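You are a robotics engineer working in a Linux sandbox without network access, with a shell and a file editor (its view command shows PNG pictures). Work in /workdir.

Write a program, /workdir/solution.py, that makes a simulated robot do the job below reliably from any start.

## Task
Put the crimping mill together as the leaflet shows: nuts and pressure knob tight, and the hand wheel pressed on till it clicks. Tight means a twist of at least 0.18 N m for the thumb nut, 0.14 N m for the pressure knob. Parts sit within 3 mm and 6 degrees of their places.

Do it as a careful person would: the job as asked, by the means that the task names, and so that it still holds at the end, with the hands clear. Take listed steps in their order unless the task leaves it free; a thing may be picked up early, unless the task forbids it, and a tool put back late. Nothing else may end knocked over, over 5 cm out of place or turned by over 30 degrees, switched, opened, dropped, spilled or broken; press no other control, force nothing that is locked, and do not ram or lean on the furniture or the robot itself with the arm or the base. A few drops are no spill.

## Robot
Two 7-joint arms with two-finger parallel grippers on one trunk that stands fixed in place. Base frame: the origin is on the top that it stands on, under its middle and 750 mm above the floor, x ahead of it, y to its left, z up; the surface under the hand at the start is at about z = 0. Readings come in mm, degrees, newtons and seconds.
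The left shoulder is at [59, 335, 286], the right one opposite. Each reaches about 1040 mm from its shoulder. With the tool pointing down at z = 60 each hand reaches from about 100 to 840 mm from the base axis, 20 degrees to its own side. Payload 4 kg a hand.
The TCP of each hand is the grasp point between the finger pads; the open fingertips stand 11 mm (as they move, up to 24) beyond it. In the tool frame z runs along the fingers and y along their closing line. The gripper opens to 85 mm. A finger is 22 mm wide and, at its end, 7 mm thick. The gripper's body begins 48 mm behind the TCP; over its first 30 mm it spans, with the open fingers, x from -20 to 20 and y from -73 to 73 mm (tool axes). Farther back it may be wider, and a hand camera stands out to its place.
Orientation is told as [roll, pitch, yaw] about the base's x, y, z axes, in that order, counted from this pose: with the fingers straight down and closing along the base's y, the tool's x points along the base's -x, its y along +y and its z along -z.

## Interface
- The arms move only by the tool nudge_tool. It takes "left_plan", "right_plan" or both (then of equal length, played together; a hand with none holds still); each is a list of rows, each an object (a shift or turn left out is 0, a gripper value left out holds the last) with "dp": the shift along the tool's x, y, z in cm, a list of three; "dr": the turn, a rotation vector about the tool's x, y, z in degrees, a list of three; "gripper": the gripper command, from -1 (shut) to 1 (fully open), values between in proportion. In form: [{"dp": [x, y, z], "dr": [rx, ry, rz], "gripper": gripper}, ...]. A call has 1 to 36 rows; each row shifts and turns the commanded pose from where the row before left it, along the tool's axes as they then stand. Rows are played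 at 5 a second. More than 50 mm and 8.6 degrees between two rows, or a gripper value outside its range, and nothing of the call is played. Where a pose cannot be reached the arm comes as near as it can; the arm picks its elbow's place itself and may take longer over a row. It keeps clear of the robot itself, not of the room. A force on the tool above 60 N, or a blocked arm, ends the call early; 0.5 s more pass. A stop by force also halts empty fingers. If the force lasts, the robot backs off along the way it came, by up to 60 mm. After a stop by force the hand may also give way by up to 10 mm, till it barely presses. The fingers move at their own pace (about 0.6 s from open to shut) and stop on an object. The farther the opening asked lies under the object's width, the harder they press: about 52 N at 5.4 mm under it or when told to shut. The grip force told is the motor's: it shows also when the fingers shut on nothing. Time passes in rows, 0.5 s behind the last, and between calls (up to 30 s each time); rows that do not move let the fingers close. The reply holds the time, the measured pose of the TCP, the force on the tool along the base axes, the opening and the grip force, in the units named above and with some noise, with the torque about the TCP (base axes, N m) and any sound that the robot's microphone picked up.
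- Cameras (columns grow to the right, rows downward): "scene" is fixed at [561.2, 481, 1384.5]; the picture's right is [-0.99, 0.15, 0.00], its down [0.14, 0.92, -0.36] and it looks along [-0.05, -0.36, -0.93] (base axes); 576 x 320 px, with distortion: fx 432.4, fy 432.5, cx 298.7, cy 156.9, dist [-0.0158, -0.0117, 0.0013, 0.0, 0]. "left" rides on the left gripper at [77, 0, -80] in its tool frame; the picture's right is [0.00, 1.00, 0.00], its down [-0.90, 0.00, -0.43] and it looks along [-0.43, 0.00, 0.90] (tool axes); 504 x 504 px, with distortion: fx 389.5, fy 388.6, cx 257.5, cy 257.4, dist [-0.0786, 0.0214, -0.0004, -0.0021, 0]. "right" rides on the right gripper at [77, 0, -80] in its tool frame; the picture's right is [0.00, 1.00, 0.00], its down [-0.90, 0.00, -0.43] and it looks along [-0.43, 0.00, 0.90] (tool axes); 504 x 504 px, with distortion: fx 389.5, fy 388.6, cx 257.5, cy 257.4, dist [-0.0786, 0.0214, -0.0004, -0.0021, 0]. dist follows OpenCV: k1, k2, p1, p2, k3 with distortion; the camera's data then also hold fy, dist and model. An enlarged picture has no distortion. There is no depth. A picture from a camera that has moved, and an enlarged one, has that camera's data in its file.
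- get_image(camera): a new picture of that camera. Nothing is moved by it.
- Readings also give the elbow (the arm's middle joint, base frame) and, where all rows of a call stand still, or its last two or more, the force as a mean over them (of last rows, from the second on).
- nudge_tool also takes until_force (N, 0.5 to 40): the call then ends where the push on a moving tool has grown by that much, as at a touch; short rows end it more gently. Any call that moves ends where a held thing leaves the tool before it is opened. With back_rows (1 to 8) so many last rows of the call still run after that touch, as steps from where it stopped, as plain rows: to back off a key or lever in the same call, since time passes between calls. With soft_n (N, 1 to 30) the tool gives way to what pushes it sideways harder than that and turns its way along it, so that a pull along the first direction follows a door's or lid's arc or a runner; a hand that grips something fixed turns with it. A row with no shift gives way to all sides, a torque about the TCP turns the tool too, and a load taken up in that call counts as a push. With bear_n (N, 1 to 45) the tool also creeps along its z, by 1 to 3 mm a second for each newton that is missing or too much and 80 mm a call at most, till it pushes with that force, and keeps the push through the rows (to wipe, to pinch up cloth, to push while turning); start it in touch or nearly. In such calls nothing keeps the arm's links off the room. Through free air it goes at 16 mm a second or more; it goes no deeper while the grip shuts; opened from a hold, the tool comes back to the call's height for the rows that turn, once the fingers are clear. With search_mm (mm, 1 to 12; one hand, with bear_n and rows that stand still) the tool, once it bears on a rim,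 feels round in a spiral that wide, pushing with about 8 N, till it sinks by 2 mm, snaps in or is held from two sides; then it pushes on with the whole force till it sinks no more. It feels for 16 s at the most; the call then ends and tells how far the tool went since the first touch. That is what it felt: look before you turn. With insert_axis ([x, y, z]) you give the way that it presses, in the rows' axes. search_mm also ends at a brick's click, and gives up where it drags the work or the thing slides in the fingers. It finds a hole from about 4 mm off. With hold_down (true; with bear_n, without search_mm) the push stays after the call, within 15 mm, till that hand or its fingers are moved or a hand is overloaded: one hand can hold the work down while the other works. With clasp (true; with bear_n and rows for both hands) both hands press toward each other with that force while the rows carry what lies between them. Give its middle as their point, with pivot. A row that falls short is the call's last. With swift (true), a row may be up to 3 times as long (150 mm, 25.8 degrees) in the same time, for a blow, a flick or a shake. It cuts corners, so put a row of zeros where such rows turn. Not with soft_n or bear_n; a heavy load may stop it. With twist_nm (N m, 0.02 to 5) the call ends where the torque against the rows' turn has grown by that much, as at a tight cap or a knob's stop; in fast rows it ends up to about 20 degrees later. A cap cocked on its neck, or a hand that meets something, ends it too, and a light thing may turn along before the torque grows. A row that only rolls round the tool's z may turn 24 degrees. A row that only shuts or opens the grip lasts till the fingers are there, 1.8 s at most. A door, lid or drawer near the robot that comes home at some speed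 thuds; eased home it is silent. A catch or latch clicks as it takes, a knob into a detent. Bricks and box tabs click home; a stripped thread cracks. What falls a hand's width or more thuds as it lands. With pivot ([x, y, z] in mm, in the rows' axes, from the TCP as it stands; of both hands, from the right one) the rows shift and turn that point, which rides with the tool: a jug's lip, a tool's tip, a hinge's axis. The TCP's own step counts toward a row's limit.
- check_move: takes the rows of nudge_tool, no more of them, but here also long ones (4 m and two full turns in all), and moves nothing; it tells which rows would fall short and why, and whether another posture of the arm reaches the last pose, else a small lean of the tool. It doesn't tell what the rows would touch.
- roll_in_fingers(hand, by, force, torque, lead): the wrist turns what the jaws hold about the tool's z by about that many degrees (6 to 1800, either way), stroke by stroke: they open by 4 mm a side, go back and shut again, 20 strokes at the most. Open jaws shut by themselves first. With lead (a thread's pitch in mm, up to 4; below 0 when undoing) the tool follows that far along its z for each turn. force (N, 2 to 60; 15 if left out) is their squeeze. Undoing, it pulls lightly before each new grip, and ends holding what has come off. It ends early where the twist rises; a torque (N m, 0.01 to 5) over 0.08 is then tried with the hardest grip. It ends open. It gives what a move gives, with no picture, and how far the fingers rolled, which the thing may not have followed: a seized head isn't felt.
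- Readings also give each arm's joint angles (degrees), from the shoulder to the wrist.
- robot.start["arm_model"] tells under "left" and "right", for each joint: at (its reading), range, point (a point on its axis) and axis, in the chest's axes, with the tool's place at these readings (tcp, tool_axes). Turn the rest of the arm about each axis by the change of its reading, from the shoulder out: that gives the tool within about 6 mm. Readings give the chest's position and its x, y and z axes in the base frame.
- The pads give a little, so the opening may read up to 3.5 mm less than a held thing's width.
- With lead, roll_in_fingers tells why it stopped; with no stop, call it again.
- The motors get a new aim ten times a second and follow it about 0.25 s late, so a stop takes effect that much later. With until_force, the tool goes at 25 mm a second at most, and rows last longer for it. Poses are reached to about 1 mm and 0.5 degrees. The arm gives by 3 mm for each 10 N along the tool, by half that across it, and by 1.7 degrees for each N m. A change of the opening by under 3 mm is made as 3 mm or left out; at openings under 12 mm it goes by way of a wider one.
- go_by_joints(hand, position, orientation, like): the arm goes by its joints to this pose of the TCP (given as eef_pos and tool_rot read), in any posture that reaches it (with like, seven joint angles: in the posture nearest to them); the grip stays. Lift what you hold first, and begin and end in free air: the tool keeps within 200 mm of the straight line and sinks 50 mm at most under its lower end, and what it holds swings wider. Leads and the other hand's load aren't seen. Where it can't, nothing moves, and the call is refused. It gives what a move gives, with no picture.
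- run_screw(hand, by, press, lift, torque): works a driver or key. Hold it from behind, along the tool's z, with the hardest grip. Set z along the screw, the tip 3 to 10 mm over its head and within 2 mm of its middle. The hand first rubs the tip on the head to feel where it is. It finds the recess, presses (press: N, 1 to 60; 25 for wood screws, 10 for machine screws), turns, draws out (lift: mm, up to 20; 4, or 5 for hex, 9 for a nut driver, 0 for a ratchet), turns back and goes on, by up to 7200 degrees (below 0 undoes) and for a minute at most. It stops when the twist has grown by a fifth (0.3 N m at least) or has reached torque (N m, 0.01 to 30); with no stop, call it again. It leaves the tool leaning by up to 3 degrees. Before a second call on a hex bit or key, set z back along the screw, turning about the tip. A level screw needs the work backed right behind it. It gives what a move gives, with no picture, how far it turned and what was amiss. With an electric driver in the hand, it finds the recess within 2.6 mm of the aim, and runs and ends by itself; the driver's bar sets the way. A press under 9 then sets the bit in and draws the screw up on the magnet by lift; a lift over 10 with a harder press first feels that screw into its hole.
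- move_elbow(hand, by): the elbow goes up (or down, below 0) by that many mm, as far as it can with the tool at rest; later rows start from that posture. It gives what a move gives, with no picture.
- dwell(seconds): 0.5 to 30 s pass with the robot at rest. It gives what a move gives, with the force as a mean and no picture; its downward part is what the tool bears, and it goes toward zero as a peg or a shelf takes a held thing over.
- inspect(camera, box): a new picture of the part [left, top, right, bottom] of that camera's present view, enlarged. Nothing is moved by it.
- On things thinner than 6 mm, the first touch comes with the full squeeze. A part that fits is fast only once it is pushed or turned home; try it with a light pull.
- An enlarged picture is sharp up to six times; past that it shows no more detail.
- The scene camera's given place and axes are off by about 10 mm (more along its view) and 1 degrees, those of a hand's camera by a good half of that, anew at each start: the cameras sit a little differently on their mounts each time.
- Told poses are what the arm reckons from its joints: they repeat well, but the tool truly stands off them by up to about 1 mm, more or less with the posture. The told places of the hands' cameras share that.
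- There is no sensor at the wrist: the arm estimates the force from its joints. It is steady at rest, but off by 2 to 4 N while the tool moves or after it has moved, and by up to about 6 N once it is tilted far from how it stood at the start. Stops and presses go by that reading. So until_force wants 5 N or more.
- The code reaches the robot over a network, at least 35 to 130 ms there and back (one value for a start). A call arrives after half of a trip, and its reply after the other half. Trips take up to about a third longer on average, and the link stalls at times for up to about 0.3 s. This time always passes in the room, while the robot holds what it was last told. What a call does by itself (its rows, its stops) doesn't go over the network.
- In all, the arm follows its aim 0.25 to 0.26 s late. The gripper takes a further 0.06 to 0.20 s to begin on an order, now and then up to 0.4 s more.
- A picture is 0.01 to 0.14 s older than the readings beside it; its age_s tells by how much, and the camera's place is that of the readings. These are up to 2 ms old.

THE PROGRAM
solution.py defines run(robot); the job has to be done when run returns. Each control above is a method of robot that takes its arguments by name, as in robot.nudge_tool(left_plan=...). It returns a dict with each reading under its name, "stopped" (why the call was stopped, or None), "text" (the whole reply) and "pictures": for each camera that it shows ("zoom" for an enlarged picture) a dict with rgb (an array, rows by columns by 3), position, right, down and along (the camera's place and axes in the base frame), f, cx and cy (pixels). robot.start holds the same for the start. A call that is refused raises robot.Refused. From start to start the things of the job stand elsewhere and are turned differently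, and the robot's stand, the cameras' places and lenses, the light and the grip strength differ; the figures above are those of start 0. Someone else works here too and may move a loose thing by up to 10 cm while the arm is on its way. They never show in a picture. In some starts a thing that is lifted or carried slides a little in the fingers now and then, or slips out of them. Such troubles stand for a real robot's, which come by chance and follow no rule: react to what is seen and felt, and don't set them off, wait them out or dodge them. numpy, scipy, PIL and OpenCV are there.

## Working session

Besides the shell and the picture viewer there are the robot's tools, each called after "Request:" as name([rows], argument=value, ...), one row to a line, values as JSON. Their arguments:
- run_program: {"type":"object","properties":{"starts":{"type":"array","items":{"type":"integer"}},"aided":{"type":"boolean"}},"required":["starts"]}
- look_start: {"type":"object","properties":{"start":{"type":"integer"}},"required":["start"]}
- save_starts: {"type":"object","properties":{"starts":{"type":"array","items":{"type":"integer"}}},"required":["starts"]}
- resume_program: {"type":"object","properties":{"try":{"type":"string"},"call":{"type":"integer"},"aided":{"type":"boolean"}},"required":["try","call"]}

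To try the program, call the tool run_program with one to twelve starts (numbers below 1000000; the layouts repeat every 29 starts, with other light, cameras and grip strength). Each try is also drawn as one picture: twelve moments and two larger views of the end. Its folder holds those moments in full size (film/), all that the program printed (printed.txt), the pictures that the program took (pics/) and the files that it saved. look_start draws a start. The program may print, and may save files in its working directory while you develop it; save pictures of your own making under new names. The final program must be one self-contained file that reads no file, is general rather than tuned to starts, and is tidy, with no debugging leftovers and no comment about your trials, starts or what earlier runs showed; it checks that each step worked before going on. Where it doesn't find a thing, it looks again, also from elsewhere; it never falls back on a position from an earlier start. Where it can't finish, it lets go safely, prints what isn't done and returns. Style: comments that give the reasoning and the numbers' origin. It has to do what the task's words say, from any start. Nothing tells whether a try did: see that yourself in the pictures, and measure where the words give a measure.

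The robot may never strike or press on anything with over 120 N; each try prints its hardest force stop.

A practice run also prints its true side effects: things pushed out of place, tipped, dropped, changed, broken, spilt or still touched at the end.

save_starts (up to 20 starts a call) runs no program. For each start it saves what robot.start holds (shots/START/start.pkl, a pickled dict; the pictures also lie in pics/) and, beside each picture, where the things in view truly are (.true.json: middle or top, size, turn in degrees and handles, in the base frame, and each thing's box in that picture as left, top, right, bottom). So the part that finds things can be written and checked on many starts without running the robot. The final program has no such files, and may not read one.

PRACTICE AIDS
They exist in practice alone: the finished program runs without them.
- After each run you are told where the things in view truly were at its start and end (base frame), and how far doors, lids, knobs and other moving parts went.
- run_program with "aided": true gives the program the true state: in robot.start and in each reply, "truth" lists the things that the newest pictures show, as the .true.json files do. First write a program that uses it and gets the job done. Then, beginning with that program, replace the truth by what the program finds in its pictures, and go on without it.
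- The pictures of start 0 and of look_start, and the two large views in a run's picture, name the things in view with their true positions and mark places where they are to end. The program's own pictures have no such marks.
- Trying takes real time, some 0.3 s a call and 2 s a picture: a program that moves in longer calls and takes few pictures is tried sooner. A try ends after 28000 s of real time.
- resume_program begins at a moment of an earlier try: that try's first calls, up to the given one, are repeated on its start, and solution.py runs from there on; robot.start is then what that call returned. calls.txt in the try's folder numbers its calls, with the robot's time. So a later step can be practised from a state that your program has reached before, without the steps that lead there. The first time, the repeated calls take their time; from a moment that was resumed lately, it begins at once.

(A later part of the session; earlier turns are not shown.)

```bash
cd /workdir/dev && cat m3_arm.py
```

```text
# ---------------------------------------------------------------- the arms
UPPER_ARM, FOREARM, WRIST = 421.0, 314.4, 309.5     # from the arm model; WRIST is from the wrist's middle to the TCP
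FINGERS_DOWN = turn(EY, 180)
NOMINAL_MOUNT = shift(77, 0, -79.7) @ turn(EZ, 90) @ turn(EX, -25.49)
REST_JOINTS = [-36, 20, 0, 85, 0, 75, 0]    # the same for both arms, which are mirrored
ROW_TURN = 7.8      # degrees; a row may turn 8.6, and the first one also makes up for the arm's lag


class Trouble(Exception):
    """A step did not work; the text tells what was seen or felt."""


class Impasse(Trouble):
    """A trouble that beginning the step afresh would not mend."""


class Link:
    """The robot and its latest readings."""

    def __init__(self, robot):
        self.robot, self.readings, self.clicked = robot, dict(robot.start), False

    def call(self, control, **arguments):
        try:
            reply = getattr(self.robot, control)(**arguments)
        except self.robot.Refused as refusal:
            raise Trouble(f"{control} was refused: {refusal}") from refusal
        self.readings.update(reply)
        self.clicked |= "snap" in (reply.get("heard") or "")
        return reply


@functools.cache
def pointing_down(*tilts):
    """Turns of the tool: straight down or tilted so much to eight sides, and each of these at all headings."""
    leans = [np.eye(4)] + [turn(turn(EZ, way)[:3, 0], tilt) for tilt in tilts for way in range(0, 360, 45)]
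    return np.array([lean @ turn(EZ, yaw) @ FINGERS_DOWN for lean in leans for yaw in range(0, 360, 20)])


def wrist_of(poses):
    return poses[..., :3, 3] - WRIST * poses[..., :3, 2]


def dot(a, b):
    return (a * b).sum(-1)


def tilt_of(poses):
    return np.degrees(np.arccos(np.clip(-poses[..., 2, 2], -1, 1)))


def wrist_roll(poses, forearms):
    """The angle of the last joint: that of the tool's -y from the wrist's bending axis."""
    z, back = poses[..., :3, 2], -poses[..., :3, 1]
    hinge = unit(np.cross(forearms, z))
    return np.degrees(np.arctan2(dot(np.cross(hinge, back), z), dot(hinge, back)))


def beyond(value, easy, most):
    """A cost that is 0 as far as easy, 2 at most, and endless past it."""
    share = (value - easy) / (most - easy)
    return np.where(share > 1, np.inf, 2 * np.maximum(share, 0) ** 2)


class Hand:
    """One arm with its gripper and its camera."""

    def __init__(self, link, side):
        self.link, self.side, self.outward = link, side, 1 if side == "left" else -1
        points = link.readings["arm_model"][side]["point"]
        self.shoulder = np.add(link.readings["chest position"], (*points[0][:2], points[1][2]))
        self.lens = link.readings["pictures"][side]
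        self.mount = np.eye(4)      # by which the camera sits off its told pose
        self.offset = np.zeros(3)   # from the told TCP to the one that follows from the camera's steadier pose
        self.aim = self.pose        # the commanded pose, from which the rows count
        self.leaflet = None         # its pose, once it is known: nothing else stands as high as the upper arm goes
        self.load, self.faces = None, None      # the thing in the fingers, and by which faces they hold it
        self.taken = self.load_pose = None      # its pose in the tool's axes: as it was taken, and as last seen
        # At rest the hand stands 36 degrees to its own side, clear of all that the other one does.
        self.rest = shift(self.shoulder + (360, 265 * self.outward, 80)) @ turn(EZ, 180 + 36 * self.outward) @ FINGERS_DOWN

    def reading(self, name):
        return np.array(self.link.readings[f"{self.side}_{name}"], float)

    @property
    def pose(self):
        pose = shift(self.reading("eef_pos") + self.offset)
        pose[:3, :3] = Rotation.from_euler("xyz", self.reading("tool_rot"), degrees=True).as_matrix()
        return pose @ FINGERS_DOWN

    @property
    def opening(self):
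        return float(self.reading("width"))

    def outline(self):
        """Points all over the hand and what it holds, in the tool's axes."""
        points = hand_shape(round(self.opening)).skin
        return np.vstack([points, carry(self.load_pose, self.load.kind.shape.skin)]) if self.load else points

    # -------- reach
    def forearms(self, wrists):
        """The forearm's direction for each place of the wrist, with the elbow on top."""
        line = wrists - self.shoulder
        length = np.clip(np.linalg.norm(line, axis=-1, keepdims=True), 200, UPPER_ARM + FOREARM - 1)
        ahead = unit(line)
        along = (UPPER_ARM ** 2 - FOREARM ** 2 + length ** 2) / (2 * length)
        return unit((length - along) * ahead - np.sqrt(UPPER_ARM ** 2 - along ** 2) * unit(EZ - ahead[..., 2:] * ahead))

    def headroom(self, wrists):
        """By how much the arm clears the leaflet. It is 100 mm thick near the shoulder, and 120 farther out."""
        if self.leaflet is None:
            return np.full(wrists.shape[:-1], np.inf)
        board, half = LEAFLET.shape.boxes[0]
        shoulder, elbows, wrists = (carry(inverse(self.leaflet @ board), points) for points in (
            self.shoulder, wrists - FOREARM * self.forearms(wrists), wrists))
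        axis = [(shoulder + share * (elbows - shoulder), 50 if share < 0.4 else 60) for share in np.arange(0.15, 1, 0.07)]
        axis += [(elbows + share * (wrists - elbows), 60) for share in np.arange(0, 1, 0.15)]
        return np.min([np.linalg.norm(point - np.clip(point, -half, half), axis=-1) - radius for point, radius in axis], 0)

    def elbow_astray(self):
        wrist = wrist_of(self.pose)
        return np.linalg.norm(wrist - FOREARM * self.forearms(wrist) - self.reading("elbow"))

    def strain(self, poses):
        """What it costs to hold each pose; endless where a joint is at its end or the arm is too near something."""
        wrists = wrist_of(poses)
        forearms, z = self.forearms(wrists), poses[..., :3, 2]
        length = np.linalg.norm(wrists - self.shoulder, axis=-1)
        bend = np.degrees(np.arccos(np.clip(dot(forearms, z), -1, 1)))
        elbow_axis = unit(np.cross(EZ, wrists - self.shoulder))
        twist = np.degrees(np.arccos(np.clip(dot(unit(np.cross(forearms, z)), elbow_axis), -1, 1)))
        across = -np.minimum(self.outward * wrists[..., 1], self.outward * poses[..., 1, 3])
        from_other_arm = np.min([np.linalg.norm((wrists + ahead * z - self.shoulder * (1, -1, 1))[..., :2], axis=-1)
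                                 for ahead in (0, 210)], axis=0)
        # The elbow's range leaves 245 to 735 mm; the wrist bends by 117 degrees and rolls by 175. A straight wrist
        # is kept away from, since the joints before and behind it then spin.
        return (beyond(length, 670, 728) + beyond(-length, -320, -262) + beyond(bend, 95, 112) + beyond(-bend, -30, -12)
                + beyond(twist, 70, 115) + beyond(np.abs(wrist_roll(poses, forearms)), 125, 166)
                + beyond(across, 150, 340) + beyond(-from_other_arm, -240, -150) + beyond(-self.headroom(wrists), -50, -6))

    def can_screw(self, poses):
        """Whether the tool points straight down, with room left in the wrist for a thread's first half turn."""
        return (tilt_of(poses) < 2) & (wrist_roll(poses, self.forearms(wrist_of(poses))) < -10)

    def torque(self, poses, force):
        """What a force on the finger tips asks of the wrist's joints at most, in N m; they give 9."""
        forearms, z = self.forearms(wrist_of(poses)), poses[..., :3, 2]
        moment = np.cross(z, force - 7 * EZ) * (WRIST + finger_tip(0)) / 1000       # the hand's weight acts like 7 N there
        return np.maximum(np.abs(dot(moment, forearms)), np.abs(dot(moment, unit(np.cross(forearms, z)))))

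    def links(self, pose):
        """Points along the forearm and the wrist, with the tool at this pose."""
        wrist = wrist_of(pose)
        return np.vstack([np.linspace(wrist - FOREARM * self.forearms(wrist), wrist, 8),
                          np.linspace(wrist, wrist + 140 * pose[:3, 2], 4)])

    def way_to(self, goal, relief):
        """Poses from here to the goal, over all that stands between; the wrist rolls the way that its stop leaves open."""
        start = self.aim
        share = np.linspace(0, 1, 81)[:, None]
        wrists = wrist_of(start) + share * (wrist_of(goal) - wrist_of(start))
        line = wrists - self.shoulder
        least = min(290, *np.linalg.norm(line[[0, -1]], axis=1))
        flat = np.maximum(np.linalg.norm(line[:, :2], axis=1), np.sqrt(np.maximum(least ** 2 - line[:, 2] ** 2, 0)))
        wrists[:, :2] = self.shoulder[:2] + unit(line[:, :2]) * flat[:, None]
        z = unit(start[:3, 2] + share * (goal[:3, 2] - start[:3, 2]))
        forearms = self.forearms(wrists)
        true_roll = wrist_roll(start, unit(wrist_of(start) - self.reading("elbow")))
        first = true_roll + wrap(wrist_roll(start, forearms[0]) - true_roll)
        rolls = first + share[:, 0] * (wrist_roll(goal, forearms[-1]) - first)
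        poses = np.array([upright(np.cross(axis, forearm), axis, wrist + WRIST * axis) @ turn(EZ, roll)
                          for wrist, axis, forearm, roll in zip(wrists, z, forearms, rolls)])
        # Near its ends the way keeps 12 mm off everything, and between them, where the arm cuts corners, 30 mm.
        outline, tcps = self.outline(), poses[:, :3, 3]
        tight, wide = (np.array([relief.lift(carry(pose, outline), room) + room for pose in poses]) for room in (12, 30))
        from_ends = np.min([np.linalg.norm((tcps - tcps[end])[:, :2], axis=1) for end in (0, -1)], axis=0)
        heights = tcps[:, 2] + np.maximum(tight + (wide - tight) * np.clip(from_ends / 50 - 0.4, 0, 1), 0)
        for _ in range(400):    # pulls the way tight over what it has to clear
            heights[1:-1] = np.maximum(heights[1:-1], (heights[:-2] + heights[2:]) / 2)
        poses[:, 2, 3] = heights
        kept = [poses[0]]
        for pose, following in zip(poses[1:], poses[2:]):
            distance, angle = apart(kept[-1], following)
            if distance > 35 or angle > ROW_TURN:
                kept.append(pose)
        way = [start]
        for pose in (*kept, poses[-1], goal):
            if max(apart(way[-1], pose)) > 0.01:
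                way += steps_between(way[-1], pose, 36)
        return way[1:]

    # -------- motion
    def call(self, control, **arguments):
        """Works a control, and notices at once when the load has gone from the fingers."""
        reply = self.link.call(control, **arguments)
        if self.load and (self.opening < self.faces.width / 2 - 1.5 or "left the tool" in (reply.get("stopped") or "")):
            thing, self.load, self.aim = self.load, None, self.pose
            thing.pose, thing.lost = self.pose @ self.load_pose, True
            raise Trouble(f"the {thing.kind.name} has left the fingers")
        return reply

    def nudge(self, rows, **options):
        return self.call("nudge_tool", **{f"{self.side}_plan": rows}, **options)

    def follow(self, poses, **options):
        """Goes through the poses; returns why the robot stopped, or None."""
        poses = list(poses)
        while poses:
            poses = steps_between(self.aim, poses[0], 40) + poses[1:]   # the arm may have fallen short of the last one
            part, poses = poses[:35], poses[35:]
            twists = [twist_of(inverse(a) @ b) for a, b in zip([self.aim, *part], part)]
            reply = self.nudge([{"dp": (t[:3] / 10).tolist(), "dr": t[3:].tolist()} for t in twists] + [{}], **options)
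            # The joints stick anywhere within half a mm of their aim, so only what lasts of a miss is made up for.
            distance, angle = apart(part[-1], self.pose)
            trusted = distance < 1.5 and angle < 1 and not reply["stopped"]
            self.aim = part[-1] @ small_move(twist_of(inverse(part[-1]) @ self.pose) / 4) if trusted else self.pose
            if reply["stopped"]:
                return reply["stopped"]
        return None

    def glide(self, goal, stride=20.0, **options):
        """Goes straight to the goal in rows of stride mm at most; returns why the robot stopped, or None."""
        return self.follow(steps_between(self.aim, goal, stride), **options)

    def head_for(self, goal, relief):
        """Follows the way to the goal. Where the arm passes low over the leaflet, the elbow is raised every few rows."""
        way = np.reshape(self.way_to(goal, relief), (-1, 4, 4))
        for n, leg in enumerate(np.split(way, np.flatnonzero(self.headroom(wrist_of(way)) < 40)[::5])):
            if n and self.elbow_astray() > 40:
                self.raise_elbow()
            stopped = self.follow(leg)
            if stopped:
                raise Trouble(f"the {self.side} hand was stopped on its way: {stopped}")

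    def travel(self, goal, relief):
        """Goes to the goal through free air."""
        for _ in range(3):
            self.head_for(goal, relief)
            distance, angle = apart(self.pose, goal)
            arrived = distance < 3 and angle < 1.5
            # An elbow that has sunk to the side could touch what the way was planned over.
            if not arrived or self.elbow_astray() > (40 if self.headroom(wrist_of(goal)) < 60 else 120):
                self.raise_elbow()
            if arrived:
                return
        raise Trouble(f"the {self.side} hand stays {distance:.0f} mm and {angle:.0f} degrees short of its goal")

    def go_home(self, relief):
        """Goes to rest, and there into the posture that strain() reckons with: the shoulder faces the hand."""
        self.head_for(self.rest, relief)
        short = apart(self.pose, self.rest)[0] > 10
        if short:       # a joint is at its end, so the tool gets there unturned, up first, before it swings round
            self.glide(shift(0, 0, max(0, self.rest[2, 3] - self.aim[2, 3])) @ self.aim, 35)
            self.glide(shift((self.rest - self.aim)[:3, 3]) @ self.aim, 35)
        if short or np.abs(self.reading("joint angles") - REST_JOINTS).max() > 60:
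            self.link.call("go_by_joints", hand=self.side, position=self.rest[:3, 3].tolist(),
                           orientation=[0, 0, heading(-self.rest[:3, 0])], like=REST_JOINTS)
        self.raise_elbow()

    def push(self, step):
        """Moves the aim by a step (base axes) even though the tool can't follow, and reads the force at rest."""
        return self.nudge([{"dp": (step @ self.aim[:3, :3] / 10).tolist()}, {}, {}])

    def ease(self, way):
        """Takes back what the arm has been strained by, till less than 3 N push the tool this way."""
        for _ in range(8):
            force = self.reading("wrist_force") @ way
            if force < 3:
                break
            self.push(0.6 * force * way)    # arm and pads together give by 0.6 to 1 mm for each N
        self.aim = self.pose

    def raise_elbow(self):
        self.call("move_elbow", hand=self.side, by=300)
        self.aim = self.pose

    def open_to(self, opening):
        self.nudge([{"gripper": float(np.clip(opening / 42.5 - 1, -1, 1))}])

    # -------- sight
    def look(self, point=None, field=None):
        """A picture of all that the camera sees, or enlarged on a field (mm) round a point."""
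        size = np.array(self.lens["rgb"].shape[1::-1])
        middle, half = size / 2, size / 2
        if point is not None:
            local = carry(inverse(self.pose @ NOMINAL_MOUNT @ self.mount), point)
            slope = local[:2] / max(local[2], 1)
            bent = 1 + self.lens["dist"][0] * min(slope @ slope, 1)
            half = np.clip(self.lens["f"] * field / 2 / max(local[2], 1), size / 12, size / 2)
            middle = np.clip((self.lens["cx"], self.lens["cy"]) + self.lens["f"] * slope * bent, half, size - half)
        return self.picture(np.r_[middle - half, middle + half])

    def panorama(self):
        """All that the camera sees at twice the sharpness, joined from four enlarged quarters."""
        size = np.array(self.lens["rgb"].shape[1::-1])
        tiles = [self.picture(np.r_[corner, corner + 0.54 * size]) for corner in 0.46 * size * np.array(list(np.ndindex(2, 2)))]
        focal, whole = 2 * self.lens["f"], tuple(2 * size + 40)
        centre, total, weights = np.array(whole) / 2, 0.0, 1e-6
        for tile in tiles:
            scale = focal / tile.focal
            move = np.c_[scale * np.eye(2), centre - scale * tile.centre]
            fade = np.outer(*(np.minimum(np.arange(n), np.arange(n)[::-1]) for n in tile.size[::-1])).astype(np.float32)
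            weight = cv2.warpAffine(fade, move, whole)[..., None] + 1e-3 * cv2.warpAffine(
                np.ones_like(fade), move, whole, borderValue=1e-2)[..., None]
            total += weight * cv2.warpAffine(tile.rgb, move, whole, borderMode=cv2.BORDER_REPLICATE)
            weights += weight
        view = View(np.rint(total / weights).astype(np.uint8), focal, centre, tiles[0].camera, tiles[0].blockers)
        view.told = tiles[0].told
        return view

    def picture(self, box):
        picture = self.call("inspect", camera=self.side, box=[int(round(v)) for v in box])["pictures"]["zoom"]
        told = upright(picture["down"], picture["along"], picture["position"])
        tool = told @ inverse(NOMINAL_MOUNT)
        change = tool[:3, 3] - self.pose[:3, 3]
        self.offset, self.aim = self.offset + change, shift(change) @ self.aim
        view = View(picture["rgb"], picture["f"], (picture["cx"], picture["cy"]), told @ self.mount,
                    [(hand_shape(round(self.opening), False), tool)])
        view.told, view.tool = told, tool
        return view


def steps_between(start, goal, stride):
    twist = twist_of(inverse(start) @ goal)
    count = int(np.ceil(max(np.linalg.norm(twist[:3]) / stride, np.linalg.norm(twist[3:]) / ROW_TURN, 1e-6)))
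    return [start @ small_move(twist * (n + 1) / count) for n in range(count)]
```

```bash
cd /workdir/dev && cat m5_find.py
```

```text
# ---------------------------------------------------------------- searching pictures
def between(value, low, high, slack):
    """1 from low to high, falling to 0 within the slack."""
    return np.clip(1 + np.minimum(value - low, high - value) / slack, 0, 1)


def likeness(view, rgb, colour):
    """How well pixels of a view fit a colour, 0 to 1."""
    hue, chroma, light = cv2.split(cv2.cvtColor(rgb.astype(np.float32) / view.white, cv2.COLOR_RGB2HSV))
    hues, chromas, lights = COLOURS[colour]
    fits = between(chroma, *chromas, 0.1) * between(light, *lights, 0.12)
    return fits * between(wrap(hue - np.mean(hues)), -np.ptp(hues) / 2, np.ptp(hues) / 2, 8) if hues else fits


# Hue in degrees, saturation and brightness, as measured in pictures that were scaled to make the table white.
COLOURS = {"crimson": ((332, 350), (0.33, 0.9), (0.2, 2)), "red": ((357, 372), (0.4, 1), (0.3, 2)),
           "brass": ((36, 56), (0.5, 1), (0.15, 2)), "teal": ((175, 195), (0.18, 0.5), (0.4, 2)),
           "blue": ((200, 225), (0.3, 1), (0.1, 2)), "black": (None, (0, 0.3), (0, 0.48)),
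           "pale": (None, (0, 0.08), (0.72, 2)), "steel": (None, (0, 0.12), (0.4, 2)),
           "cream": (None, (0, 0.17), (0.68, 2)), "grey": ((200, 260), (0.04, 0.15), (0.55, 0.88))}
DIRECTIONS = 12   # into so many directions the edges are sorted


class Chart:
    """A view redrawn on a level plane: a layer of edges for each direction, and one for each of some colours."""

    def __init__(self, view, centre, half, height, cell, colours, uncovered):
        self.eye, self.height, self.cell = view.camera[:3, 3], height, cell
        self.corner, size = np.array(centre[:2]) - half, int(2 * half / cell) + 1
        x, y = self.corner[:, None, None] + cell * np.mgrid[:size, :size]
        pixels = view.project(np.dstack([x, y, np.full(x.shape, height)])).astype(np.float32)
        coarse = cell * view.scale_at((*centre[:2], height))
        level = int(np.clip(np.log2(coarse * 1.1), 0, 3))
        flat = cv2.remap(view.level(level), pixels, None, cv2.INTER_LINEAR, borderMode=cv2.BORDER_REPLICATE)
        along_x, along_y = (cv2.Sobel(flat, -1, *order, scale=1 / 8) for order in ((0, 1), (1, 0)))
        doubled = ((along_x + 1j * along_y) ** 2).sum(2)
        strength, across = np.sqrt(np.abs(doubled)).astype(np.float32), np.angle(doubled) / 2
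        step = np.dstack([np.sin(across), np.cos(across)]).astype(np.float32)
        grid = np.dstack(np.mgrid[:size, :size][::-1]).astype(np.float32)
        crest = np.all([strength >= 0.9 * cv2.remap(strength, grid + side * step, None, cv2.INTER_LINEAR) for side in SIDES], 0)
        inside = ((pixels > 2) & (pixels < view.size - 2)).all(2)
        sure = np.sqrt(np.clip((strength - FAINT) / (PLAIN - FAINT), 0, 1)) * crest * inside
        layers = []
        for direction in np.arange(DIRECTIONS) * np.pi / DIRECTIONS:
            edges = (sure * np.maximum(np.cos(2 * (across - direction)), 0) ** 3).astype(np.float32)
            layers.append(np.maximum(edges, 0.7 * cv2.dilate(edges, np.ones((3, 3)))))
        rgb = cv2.remap(view.rgb, pixels, None, cv2.INTER_LINEAR)
        free = inside * cv2.remap(uncovered, pixels, None, cv2.INTER_NEAREST)
        self.layer_of = {colour: DIRECTIONS + n for n, colour in enumerate(colours)}
        self.layers = (255 * np.array(layers + [likeness(view, rgb, colour) * free for colour in colours])).astype(np.uint8)

    def cells(self, points):
        """Where points of the room show on the chart, in cells."""
        on_plane = self.eye + (points - self.eye) * (self.height - self.eye[2]) / (points[:, 2:] - self.eye[2])
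        return (on_plane[:, :2] - self.corner) / self.cell

    def tinted_near(self, place, cells):
        low, high = (np.clip((place - self.corner) / self.cell + side * cells, 0, None).astype(int) for side in SIDES)
        return (self.layers[DIRECTIONS:, low[0]:high[0], low[1]:high[1]] > 128).sum((1, 2)).min() > 20

    def scores(self, kind, pose, reach):
        """How well a thing matches at each shift of up to reach cells from the pose."""
        eye = carry(inverse(pose), self.eye)
        points, tangents, _ = kind.shape.sketch(eye)
        cells = self.cells(carry(pose, points))
        along = self.cells(carry(pose, points + tangents)) - cells
        directions = np.rint(np.arctan2(along[:, 0], -along[:, 1]) * DIRECTIONS / np.pi).astype(int) % DIRECTIONS
        windows = np.lib.stride_tricks.sliding_window_view(self.layers, (2 * reach + 1,) * 2, axis=(1, 2))

        def mean(layers, cells):
            x, y = np.clip(np.rint(cells).astype(int) - reach, 0, windows.shape[1] - 1).T
            return windows[layers, x, y].sum(0, np.uint16) / (255 * len(cells))

        tints = [mean(self.layer_of[colour], self.cells(carry(pose, patch))) for colour, patch in kind.patches(eye)]
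        return mean(directions, cells) * np.prod(0.2 + 0.8 * np.array(tints), axis=0) ** (1 / len(tints))


def search(view, kind, rests, centre, reach, count=1, allowed=None, others=(), fineness=40):
    """The best poses of a thing whose middle lies within reach mm of the centre: [(score, pose)].

    rests are the ways that it may lie, as poses over the origin; each is tried at all headings.
    """
    if not rests:
        return []
    cell = max(1.0, kind.radius / fineness)
    height = np.mean([carry(rest, kind.middle)[2] for rest in rests])
    uncovered = view.uncovered(others, min(carry(rest, kind.shape.skin)[:, 2].min() for rest in rests))
    colours = {kind.colour, *["black"] * any(kind.black)}
    chart = Chart(view, centre, reach + 1.8 * kind.radius + 10, height, cell, colours, uncovered)
    # A template holds only as far as the parallax of the thing's height stays within a cell or two.
    span = min(reach, 2 * cell * (chart.eye[2] - height) / max(height, 15))
    steps = np.linspace(-1, 1, 2 * int(np.ceil(reach / span)) + 1)[1::2] * reach
    span = int(np.ceil(reach / len(steps) / cell))
    found = []
    for x, y in itertools.product(centre[0] + steps, centre[1] + steps):
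        if not chart.tinted_near((x, y), span + kind.radius / cell):
            continue
        for rest in rests:
            period = kind.period(rest)
            for yaw in np.linspace(0, period, max(1, int(np.radians(period) * kind.radius / (2.5 * cell))), endpoint=False):
                pose = shift(x, y, 0) @ turn(EZ, yaw) @ rest
                if allowed and not allowed(pose):
                    continue
                scores = chart.scores(kind, pose, span)
                best = np.unravel_index(scores.argmax(), scores.shape)
                found.append((scores[best], shift(*(np.array(best) - span) * cell, 0) @ pose))
    kept = []
    for score, pose in sorted(found, key=lambda entry: -entry[0]):
        if all(kind.unlike(pose, other) for _, other in kept):
            kept.append((score, pose))
            if len(kept) == count:
                break
    return kept


def recognise(views, kind, rests, centre, reach, spread, allowed=None, others=()):
    """The best Fit of a large thing near the centre, from the two likeliest poses in the first view."""
    return max((settle(kind.shape, pose, views, max(3, kind.radius / 20), spread, others)
                for _, pose in search(views[0], kind, rests, centre, reach, 2, allowed, others)),
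               key=lambda fit: fit.support, default=Fit(shift(*centre[:2], 0)))


def merit(fit, kind, views, others, whole=True):
    """How surely a fit shows this kind of thing, 0 to 1: by its edges, its colours, and whether it is in view as a whole."""
    tints, in_view = {}, []
    for view in views:
        for colour, patch in kind.patches(carry(inverse(fit.pose), view.camera[:3, 3])):
            points = carry(fit.pose, patch)
            seen = view.shows(points, others)
            in_view += list(seen)
            if seen.any():
                x, y = view.project(points[seen]).astype(int).T
                tints.setdefault(colour, []).extend(likeness(view, view.rgb[y, x][None], colour)[0])
    tint = min((np.mean(shares) for shares in tints.values()), default=0)
    return fit.support * min(1.0, 0.4 + tint) * min(1.0, 0.4 + np.mean(in_view) + (not whole))


def read_part(views, kind, place, floor, others, known=()):
    """How a part lies that shows within 8 mm of the place, on a floor of this height: (merit, pose).

    known are further poses that it may have.
    """
    resting = [shift(0, 0, floor) @ rest for rest in kind.rests] + kind.stored
    # A small part may lie tipped on a tray's rim, by up to 30 degrees.
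    tipped = [kind.laid(turn(turn(EZ, way)[:3, 0], 24) @ rest, max(floor, 4)) for rest in kind.rests
              for way in range(0, 360, 45) if kind.radius < 25]
    starts = []
    for view in views:
        likely = search(view, kind, resting, place, 8, 3, None, others)
        likely += search(view, kind, resting[:1], place, 8, 1, None, others)
        starts += [(start, (4, 4, 0.7, 0.7, 0.7, 6), 1.0) for _, start in likely]
        likely = likely[:2] + search(view, kind, tipped, place, 8, 3, None, others)
        starts += [(start, (4, 4, 4, 6, 6, 6), 0.95) for _, start in likely]
    starts += [(start, (4, 4, 4, 6, 6, 6), 0.95) for start in known]

    def reading(start, spread, odds, matcher=fit_edges):
        prior = information_about(inverse(start) @ shift(carry(start, kind.middle)), spread)
        fit = matcher(kind.shape, start, views, max(3, kind.radius / 20), prior, others)
        # An underside has fewer edges to miss, so it needs better support to be believed; so does what reaches into the floor.
        odds *= 1 if kind.tilt(fit.pose) < 37 else 0.92
        odds *= np.interp(floor - carry(fit.pose, kind.shape.skin)[:, 2].min(), (2.5, 5), (1, 0.8))
        return merit(fit, kind, views, others) * odds, fit.pose

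    if not starts:
        return 0.0, None
    best = max(starts, key=lambda entry: reading(*entry)[0])
    return max(reading(*best), reading(*best, settle), key=lambda entry: entry[0])


def likely_places(views, kind, rests, centre, reach, others):
    """Up to three places within reach mm of the centre where the views seem to show such a part."""
    found = []
    for view in views:
        starts = []
        for _, pose in search(view, kind, rests, centre, reach, 40, None, others):
            if len(starts) < 6 and all(np.linalg.norm(pose[:3, 3] - other[:3, 3]) > 15 for other in starts):
                starts.append(pose)
        fits = [fit_edges(kind.shape, start, views, max(3, kind.radius / 20), (4, 4, 4, 6, 6, 6), others) for start in starts]
        found += [(merit(fit, kind, views, others), carry(fit.pose, kind.middle)) for fit in fits]
    places = []
    for _, middle in sorted(found, key=lambda entry: -entry[0]):
        if len(places) < 3 and all(np.linalg.norm(middle - place) > 10 for place in places):
            places.append(middle)
    return places


def read_tumbled(views, kind, centre, reach, others):
    """How a part lies that has fallen within reach mm of the centre, and may lean on anything there: (merit, pose)."""
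    ways, rough, fits = [shift(0, 0, BASE_TOP) @ way for way in kind.attitudes], max(4, kind.radius / 9), []

    def loose(start):
        return information_about(inverse(start) @ shift(carry(start, kind.middle)), (8, 8, 8, 10, 10, 10))

    for view in views:
        for _, pose in search(view, kind, ways, centre, reach, 40, None, others, fineness=20):
            # One view leaves open how far off it is, so it is tried at several heights along the sight.
            sight = view.camera[:3, 3] - carry(pose, kind.middle)
            for start in (shift(sight * height / sight[2]) @ pose for height in (-14, -4, 6, 19, 33)):
                fit = fit_edges(kind.shape, start, views, rough, loose(start), others)
                fits.append((merit(fit, kind, views, others), fit.pose))
    best = [settle(kind.shape, pose, views, rough, loose(pose), others) for _, pose in sorted(fits, key=lambda fit: -fit[0])[:4]]
    return max(((merit(fit, kind, views, others), fit.pose) for fit in best), key=lambda entry: entry[0], default=(0.0, None))


def marks_in(views):
    """The places in the room of the marks that both views show."""
    found = [cv2.SIFT_create(contrastThreshold=0.02).detectAndCompute(cv2.cvtColor(view.rgb, cv2.COLOR_RGB2GRAY), None)
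             for view in views]
    pairs = cv2.BFMatcher(crossCheck=True).match(found[0][1], found[1][1]) if all(len(marks) for marks, _ in found) else []
    if not pairs:
        return np.zeros((0, 3))
    a = unit(views[0].ray([found[0][0][pair.queryIdx].pt for pair in pairs]))
    b = unit(views[1].ray([found[1][0][pair.trainIdx].pt for pair in pairs]))
    base, square = views[1].camera[:3, 3] - views[0].camera[:3, 3], np.cross(a, b)
    points = views[0].camera[:3, 3] + a * (dot(np.cross(base, b), square) / (dot(square, square) + 1e-9))[:, None]
    return points[np.abs(unit(square) @ base) < 3]


def leaflet_in(views):
    """The leaflet's pose from the printed marks that lie in a plane of its lean, or None if they are too few."""
    points = marks_in(views)
    points = points[(points[:, 2] > 8) & (points[:, 2] < TALLEST)]
    most, best = 25, None
    for yaw in range(360):
        local = carry(turn(EZ, -yaw), points)
        foot = local[:, 1] - local[:, 2] / np.tan(np.radians(LEAFLET_LEAN))
        agree = np.abs(foot - foot[:, None]) < 4
        if agree.sum(1).max(initial=0) > most:
            on = agree[agree.sum(1).argmax()]
            most, best = on.sum(), turn(EZ, yaw) @ shift(np.percentile(local[on, 0], (1, 99)).mean(), foot[on].mean(), 0)
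    return best
```

```bash
cd /workdir/dev && cat m6_room.py
```

```text
# ---------------------------------------------------------------- what is known of the room
SURE = 0.57     # the merit from which a part counts as seen; what merely looks like one stays below that
LEVEL = [np.eye(4)]
ON_TABLE = (10, 10, 0.3, 0.1, 0.1, 5)       # the spread of a tray's pose: it is free only to slide and turn
# What lies in and round each tray. The first two lie on the fixtures in the tray's +y half.
CONTENTS = {ROLLER_TRAY: (UPPER, LOWER, GUIDE, LOW, TOP, MIDDLE), YOKE_TRAY: (YOKE, BAR, DELIVERY, FEED, WHEEL, KNOB, NUT)}
MILL_FLOORS = (BASE_TOP, TABLE_TOP, YOKE_TOP)       # the level faces of the mill, on which a part could come to lie


def behind_stand(point, poses):
    """Whether the robot's own stand hides the point from the camera, with the tool at each of the poses."""
    return STAND.shape.entry(np.asarray(point, float), (poses @ NOMINAL_MOUNT)[:, :3, 3], 15) < 1


class Room:
    """The two hands and all that they have seen."""

    def __init__(self, robot):
        self.link = Link(robot)
        self.hands = [Hand(self.link, side) for side in ("left", "right")]
        self.stand, self.frame, self.leaflet = Thing(STAND, np.eye(4)), None, None
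        self.trays, self.parts = [], []

    def standing(self, *without):
        """All things whose place is known and that no hand holds, but for these."""
        held = [hand.load for hand in self.hands]
        return [thing for thing in (self.stand, self.frame, self.leaflet, *self.trays, *self.parts)
                if thing and not thing.lost and thing not in held and thing not in without]

    def fitted(self):
        return [thing for thing in self.parts if thing.seat is not None]

    def loose(self, kind):
        return [thing for thing in self.parts if thing.kind is kind and thing.seat is None and not thing.lost]

    def lost(self, kind):
        return [thing for thing in self.parts if thing.kind is kind and thing.lost]

    def missing(self, kind):
        return len(kind.seats) - sum(thing.kind is kind and not thing.lost for thing in self.parts)

    def relief(self, *without):
        return Relief(self.standing(*without), 0.0 if self.leaflet else TALLEST)

    def around(self, thing, pose=None, without=()):
        """The shapes and poses of what stands near enough to hide some of a thing."""
        middle = carry(thing.pose if pose is None else pose, thing.kind.middle)
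        near = [(other.kind.shape, other.pose) for other in self.standing(thing, *without)
                if np.linalg.norm(other.middle - middle) < other.kind.radius + thing.kind.radius + 30]
        return near + [(hand.load.kind.shape, hand.pose @ hand.load_pose) for hand in self.hands
                       if hand.load and hand.load is not thing]

    def floor_at(self, point):
        """The height of the level face under a point."""
        if (np.abs(carry(inverse(self.frame.pose), point)[:2]) < BASE_HALF).all():
            return max((floor for floor in MILL_FLOORS if floor < point[2]), default=BASE_TOP)
        return TRAY_FLOOR * any((np.abs(carry(inverse(tray.pose), point)[:2]) < TRAY_HALF).all() for tray in self.trays)

    def grounded(self, kind, pose):
        """The pose with the part right on the floor, if it is within 3 mm of that: heights are what is seen least well."""
        points = carry(pose, kind.shape.skin)
        feet = points[points[:, 2] < points[:, 2].min() + 0.5]
        gap = feet[:, 2].min() - self.floor_at(feet.mean(0) + 3 * EZ)
        return shift(0, 0, -gap * (abs(gap) < 3)) @ pose

    def mill(self):
        """The frame with all that has been fitted to it, as one kind of thing."""
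        if not self.fitted():
            return FRAME
        shape = Shape(rough=0.4)
        shape.include(FRAME.shape, np.eye(4))
        for thing in self.fitted():
            shape.include(thing.kind.shape, thing.seat)
        shape.skin = FRAME.shape.skin       # so that the frame's colour is expected on the frame alone
        return Kind("mill", shape, FRAME.colour, HALF_TURN[:1])

    def move_frame(self, pose):
        self.frame.pose = pose
        for thing in self.fitted():
            thing.pose = pose @ thing.seat

    # -------- where the hands go
    def other(self, hand):
        return self.hands[1 - self.hands.index(hand)]

    def hand_for(self, point):
        return min(self.hands, key=lambda hand: np.linalg.norm(hand.shoulder - point))

    def make_way_for(self, hand):
        idle = self.other(hand)
        if apart(idle.pose, idle.rest)[0] > 20:
            idle.go_home(self.relief())
        # An arm whose wrist has passed through straight, or over the shoulder, would soon come to its joints' ends.
        joints = hand.reading("joint angles")
        if (joints[5] < 0 or abs(joints[0]) > 130) and not hand.load:
            hand.go_home(self.relief())

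    def viewpoints(self, hand, point, distances):
        """Poses of the tool, within easy reach, that have the point in the middle of the picture: (poses, costs)."""
        poses = np.array([shift(point - carry(pose @ NOMINAL_MOUNT, distance * EZ)) @ pose
                          for distance in distances for pose in pointing_down(15, 30)])
        costs, relief, outline = hand.strain(poses), self.relief(), hand.outline()[::3]
        usable = [n for n in np.flatnonzero(costs < 2) if relief.lift(carry(poses[n], outline), 12) < -15]
        return poses[usable], (costs + 8 * behind_stand(point, poses))[usable]

    def go_over(self, hand, point, distance, sight=-EZ, unlike=None):
        """Aims the camera at a point, as nearly along the sight as the arm allows, but from beside an unlike view."""
        self.make_way_for(hand)
        poses, costs = self.viewpoints(hand, point, (distance, distance + 50))
        if not len(poses):
            raise Trouble(f"the {hand.side} camera can't be aimed at {np.round(point)}")
        sights = (poses @ NOMINAL_MOUNT)[:, :3, 2]
        costs = costs + 12 * (1 - sights @ unit(sight)) + 0.004 * apart_in_turn(hand.pose, poses)
        if unlike:
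            costs += 8 * np.maximum(0.45 - np.linalg.norm(sights - unlike.camera[:3, 2], axis=1), 0)
        hand.travel(poses[costs.argmin()], self.relief())

    def views_over(self, place, distance=420):
        """Two sharp views of a place on the table, 25 degrees apart. From 420 mm they show all within 250 mm of it."""
        hand = self.hand_for(place)
        self.go_over(hand, place, distance)
        first = hand.panorama()
        self.go_over(hand, place, distance, unlike=first)
        return [first, hand.panorama()]

    # -------- the frame, and the cameras by it
    def likely_frame_places(self):
        if self.frame:
            yield self.frame.pose[:3, 3]
        for hand in self.hands:
            hand.go_home(self.relief())
        # A hand at rest may hide the frame from the scene camera, so the picture from the start is searched as well.
        found = []
        for reply in (self.link.call("get_image", camera="scene"), self.link.robot.start):
            picture = reply["pictures"]["scene"]
            scene = View(picture["rgb"], picture["f"], (picture["cx"], picture["cy"]),
                         upright(picture["down"], picture["along"], picture["position"]))
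            found += search(scene, self.mill(), LEVEL, (500, 0), 400, 3)    # it has to stand where both hands reach it
        yield from (pose[:3, 3] for _, pose in sorted(found, key=lambda entry: -entry[0]))
        yield from np.array(list(itertools.product((500, 320, 680), (0, -200, 200), (0,))), float)

    def find_frame(self):
        for place in self.likely_frame_places():
            hand = next((hand for hand in self.hands if hand.load), self.hand_for(place))
            self.go_over(hand, place, 420)
            views, known = [hand.look()], self.frame
            if known and self.match_frame(views).support > 0.5:
                return
            fit = recognise(views, self.mill(), LEVEL, place, 130, (10, 10, 10, 2, 2, 10))
            if fit.support > 0.4:
                self.frame = known or Thing(FRAME, fit.pose)
                # The frame is the same when turned by half, but the parts on it keep their sides.
                before = self.frame.pose
                either = [levelled(fit.pose) @ twin for twin in FRAME.twins]
                self.move_frame(min(either, key=lambda pose: apart(pose, before)[1]))
                if self.match_frame(views).support > 0.55:      # the yoke has the frame's colour, and matches up to 0.45
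                    return
                self.move_frame(before)
                self.frame = known
        raise Trouble("the frame isn't seen anywhere")

    def sight_frame(self, views):
        """Takes the frame's pose afresh from these pictures; False if they show that it isn't where it stood."""
        fit = self.match_frame(views)
        return fit.support > 0.5 or fit.count < 40

    def match_frame(self, views):
        """The frame's Fit near its known pose, which is taken over if the pictures bear it out."""
        def match(shape, others):
            return settle(shape, self.frame.pose, views, 4, (3, 3, 1, 0.1, 0.1, 2), others, levelled(self.frame.pose), 0.6)

        fit = match(FRAME.shape, self.around(self.frame))
        # Where little of the frame shows, its parts have to bear it out. They have play, so they give a rougher pose.
        if self.fitted() and (fit.count < 100 or fit.support <= 0.5):
            whole = match(self.mill().shape, self.around(self.frame, without=self.fitted()))
            fit = fit if min(fit.support, whole.support) > 0.5 and apart(fit.pose, whole.pose)[0] < 4 else whole
        if fit.support > 0.5:
            self.move_frame(fit.pose)
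        return fit

    def calibrate(self, hand, distance, count):
        """Finds how the camera truly sits on the hand: seen from all sides, the frame must stand at one place."""
        self.make_way_for(hand)
        poses, costs = self.viewpoints(hand, self.frame.middle, (distance,))
        steep = (poses @ NOMINAL_MOUNT)[:, 2, 2] < -0.65
        poses, costs, chosen = poses[steep], costs[steep], []
        if len(poses) < count:
            raise Trouble(f"the {hand.side} camera can't be brought over the frame")
        for _ in range(count):      # each one as unlike the others as can be, in its turn and in its tilt
            unlike = [0.15 * apart_in_turn(pose, poses) + 57 * np.linalg.norm(poses[:, 2, :3] - pose[2, :3], axis=1)
                      for pose in chosen]
            chosen.append(poses[np.argmax(np.min(unlike, axis=0, initial=90) - 8 * costs)])
        views = []
        for goal in sorted(chosen, key=lambda pose: hand.outward * -wrist_roll(pose, hand.forearms(wrist_of(pose)))):
            hand.travel(goal, self.relief())
            views.append(hand.look(self.frame.middle, 270))
        for reach in (40, 10, 5):
            self.fit_mount(hand, views, reach)

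    def fit_mount(self, hand, views, reach):
        """Brings the camera's mount and the frame's pose into line with views that are off by reach mm at most."""
        known = self.frame.pose
        heights = [shift(0, 0, known[2, 3] + z * reach / 3) for z in (-1, 0, 1)]
        fits = [recognise([view], FRAME, heights, known[:3, 3], reach, (10, 10, 10, 2, 2, 3),
                          lambda pose: apart(pose, known)[1] < 25) for view in views]
        good = [(view, fit) for view, fit in zip(views, fits) if fit.support > max(0.4, 0.7 * max(f.support for f in fits))]
        if len(good) < 3:
            raise Trouble(f"the {hand.side} camera shows the frame in only {len(good)} pictures")
        # Beside what the picture leaves open, the arm's told pose is off by about 0.3 mm and 0.1 degrees.
        weights = [np.linalg.cholesky(np.linalg.inv(np.linalg.inv(fit.information) + np.diag([0.09] * 3 + [0.01] * 3))).T
                   for _, fit in good]
        sights = [(view.told, inverse(view.camera) @ fit.pose) for view, fit in good]

        def misses(x):
            mount, frame = small_move(x[:6]), known @ small_move(x[6:])
            each = [weight @ twist_of(inverse(frame) @ told @ mount @ seen) for weight, (told, seen) in zip(weights, sights)]
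            # The frame stands level on the table; without that, its height would pass for the camera's.
            return np.concatenate([*each, x[:6] / (6, 6, 6, 0.6, 0.6, 0.6), frame[2, [0, 1, 3]] / (0.001, 0.001, 0.3)])

        found = least_squares(misses, np.r_[twist_of(hand.mount), np.zeros(6)], loss="soft_l1", f_scale=2).x
        hand.mount = small_move(found[:6])
        self.move_frame(levelled(known @ small_move(found[6:])))
        for view in views:
            view.camera = view.told @ hand.mount

    # -------- leaflet, trays and parts
    def find_leaflet(self, hand):
        """The leaflet is what the hands could knock over. It faces the frame, so it is sought from over the frame."""
        centre = self.frame.pose[:3, 3]
        for turned in (0, 55, -55, 110, -110, 180):
            way = turn(EZ, heading(-centre) + turned)[:3, 0]
            point = centre + 280 * way + 120 * EZ
            for _ in range(3):
                views = self.stereo_views(hand, point, 0.4 * way - EZ)
                pose = leaflet_in(views) if views else None
                if pose is None:
                    break
                # Its ends are known only if all of it was in view.
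                way, aimed, point = pose[:3, 1], point, carry(pose, LEAFLET.middle)
                if np.linalg.norm(point - aimed) < 70:
                    self.leaflet = Thing(LEAFLET, settle(LEAFLET.shape, pose, views, 8, (8, 3, 1, 0.2, 0.2, 1)).pose)
                    hand.leaflet = self.other(hand).leaflet = self.leaflet.pose
                    return
        raise Trouble("the leaflet isn't seen, so the hands can't go down safely")

    def stereo_views(self, hand, point, sight):
        """Two views of a point, from places 90 mm apart with the camera turned alike; none if it is out of reach."""
        if not len(self.viewpoints(hand, point, (520, 570))[0]):
            return []
        self.go_over(hand, point, 520, sight)
        first = hand.panorama()
        beside = np.array([shift(90 * turn(EZ, way)[:3, 0]) @ hand.aim for way in range(0, 360, 45)])
        hand.travel(beside[np.argmin(hand.strain(beside) + np.abs((beside - hand.aim)[:, :3, 3] @ sight) / 40)], self.relief())
        return [first, hand.panorama()]

    def find_trays(self):
        """Looks all round the frame, first to its two sides along the leaflet, and lists what lies in each tray."""
        for way in (0, 180, 315, 225, 270):
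            place = self.frame.pose[:3, 3] + 300 * (self.leaflet.pose @ turn(EZ, way))[:3, 0]
            if len(self.trays) == 2 or any(np.linalg.norm(tray.middle - place) < 200 for tray in self.trays):
                continue
            hand = self.hand_for(place)
            self.go_over(hand, place, 420)
            fit = recognise([hand.look()], BARE_TRAY, LEVEL, place, 130, ON_TABLE)
            if fit.support > 0.4:
                views = self.views_over(fit.pose[:3, 3])
                fit = max(recognise(views, BARE_TRAY, LEVEL, fit.pose[:3, 3], 40, ON_TABLE),
                          settle(BARE_TRAY.shape, fit.pose, views, 10, ON_TABLE), key=lambda fit: fit.support)
                if fit.support > 0.6:
                    self.list_contents(Thing(BARE_TRAY, levelled(fit.pose)), views)

    def list_contents(self, tray, views):
        """Tells by what lies on its fixtures which tray this is and how it is turned, and lists its parts."""
        self.trays.append(tray)
        expected = PARTS
        for rank, (kind, contents) in itertools.product((0, 1), CONTENTS.items()):
            found = kind not in [other.kind for other in self.trays] and self.pick_out(views, contents[rank], tray.middle)
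            if found:
                tray.kind, expected = kind, contents
                tray.pose = tray.pose @ turn(EZ, 180 * (carry(inverse(tray.pose), found[0].middle)[1] < 0))
                break
        for kind in expected:
            self.pick_out(views, kind, tray.middle)
        # The rim has several edges side by side, 5 mm apart; the fixtures tell which is which.
        pose = settle(tray.kind.shape, tray.pose, views, 8, ON_TABLE, self.scenery(), enough=1).pose
        tray.pose = shift(0, 0, -pose[2, 3]) @ levelled(pose)

    def scenery(self):
        return [(thing.kind.shape, thing.pose) for thing in self.standing(*self.trays)]

    def pick_out(self, views, kind, centre):
        """Adds the missing parts of a kind that the views show within 250 mm of the centre, and returns them."""
        if not self.missing(kind):
            return []
        others = self.scenery()
        places = likely_places(views, kind, [shift(0, 0, 3) @ rest for rest in kind.rests] + kind.stored, centre, 250, others)
        if np.linalg.norm((centre - self.frame.middle)[:2]) < 150:
            for floor in MILL_FLOORS:
                rests = [shift(0, 0, floor) @ rest for rest in kind.rests]
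                places += likely_places(views, kind, rests, self.frame.middle, 90, others)[:2]
        return self.admit(kind, [read_part(views, kind, place, self.floor_at(place), others) for place in places])

    def admit(self, kind, readings):
        """Adds the missing parts for which these readings (merit, pose) are sure enough, and returns them."""
        found = []
        for score, pose in sorted((reading for reading in readings if reading[0] > SURE), key=lambda reading: -reading[0]):
            part = Thing(kind, pose)
            # Each time that a closer look has shown nothing at a place, it takes more to believe in a part there.
            doubt = 0.05 * sum(np.linalg.norm(part.middle - thing.middle) < 10 for thing in self.lost(kind))
            if score > SURE + doubt and self.missing(kind) and all(
                    np.linalg.norm(part.middle - thing.middle) > min(kind.radius, thing.kind.radius, 20)
                    for thing in self.parts if not thing.lost):
                found.append(part)
                self.parts.append(part)
        return found

    def seek(self, kind):
        """Looks for missing parts of a kind: where one was last, in the trays, on the mill, and then farther out."""
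        trays = [tray.middle for tray in sorted(self.trays, key=lambda tray: kind not in CONTENTS.get(tray.kind, ()))]
        last = [thing.middle * (1, 1, 0) for thing in self.lost(kind)[-1:]]
        centres = [*last, *trays[:1], self.frame.pose[:3, 3], *trays[1:]]
        for distance in (420, 300):
            ring = [centre + 0.6 * distance * turn(EZ, way)[:3, 0] for centre in centres for way in range(0, 360, 60)]
            looked = []
            for place in (*centres, *ring):
                if all(np.linalg.norm(place - other) > 0.3 * distance for other in looked) and len(
                        self.viewpoints(self.hand_for(place), place, (distance, distance + 50))[0]):
                    looked.append(place)
                    views = self.views_over(place, distance)
                    for sought in (kind, *(other for other in PARTS if other is not kind)):
                        self.pick_out(views, sought, place)
                    if self.missing(kind) and any(np.linalg.norm(place - other) < 0.65 * distance for other in last):
                        self.admit(kind, [read_tumbled(views, kind, place, 120, self.scenery())])
                    if not self.missing(kind):
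                        return
        raise Impasse(f"a {kind.name} isn't seen anywhere")

    def survey(self):
        self.find_frame()
        hand = self.hand_for(self.frame.middle)
        if not self.leaflet:
            self.calibrate(hand, 400, 4)
            self.find_leaflet(hand)
        for hand in (hand, self.other(hand)):
            self.calibrate(hand, 280, 6)
        self.find_trays()
```

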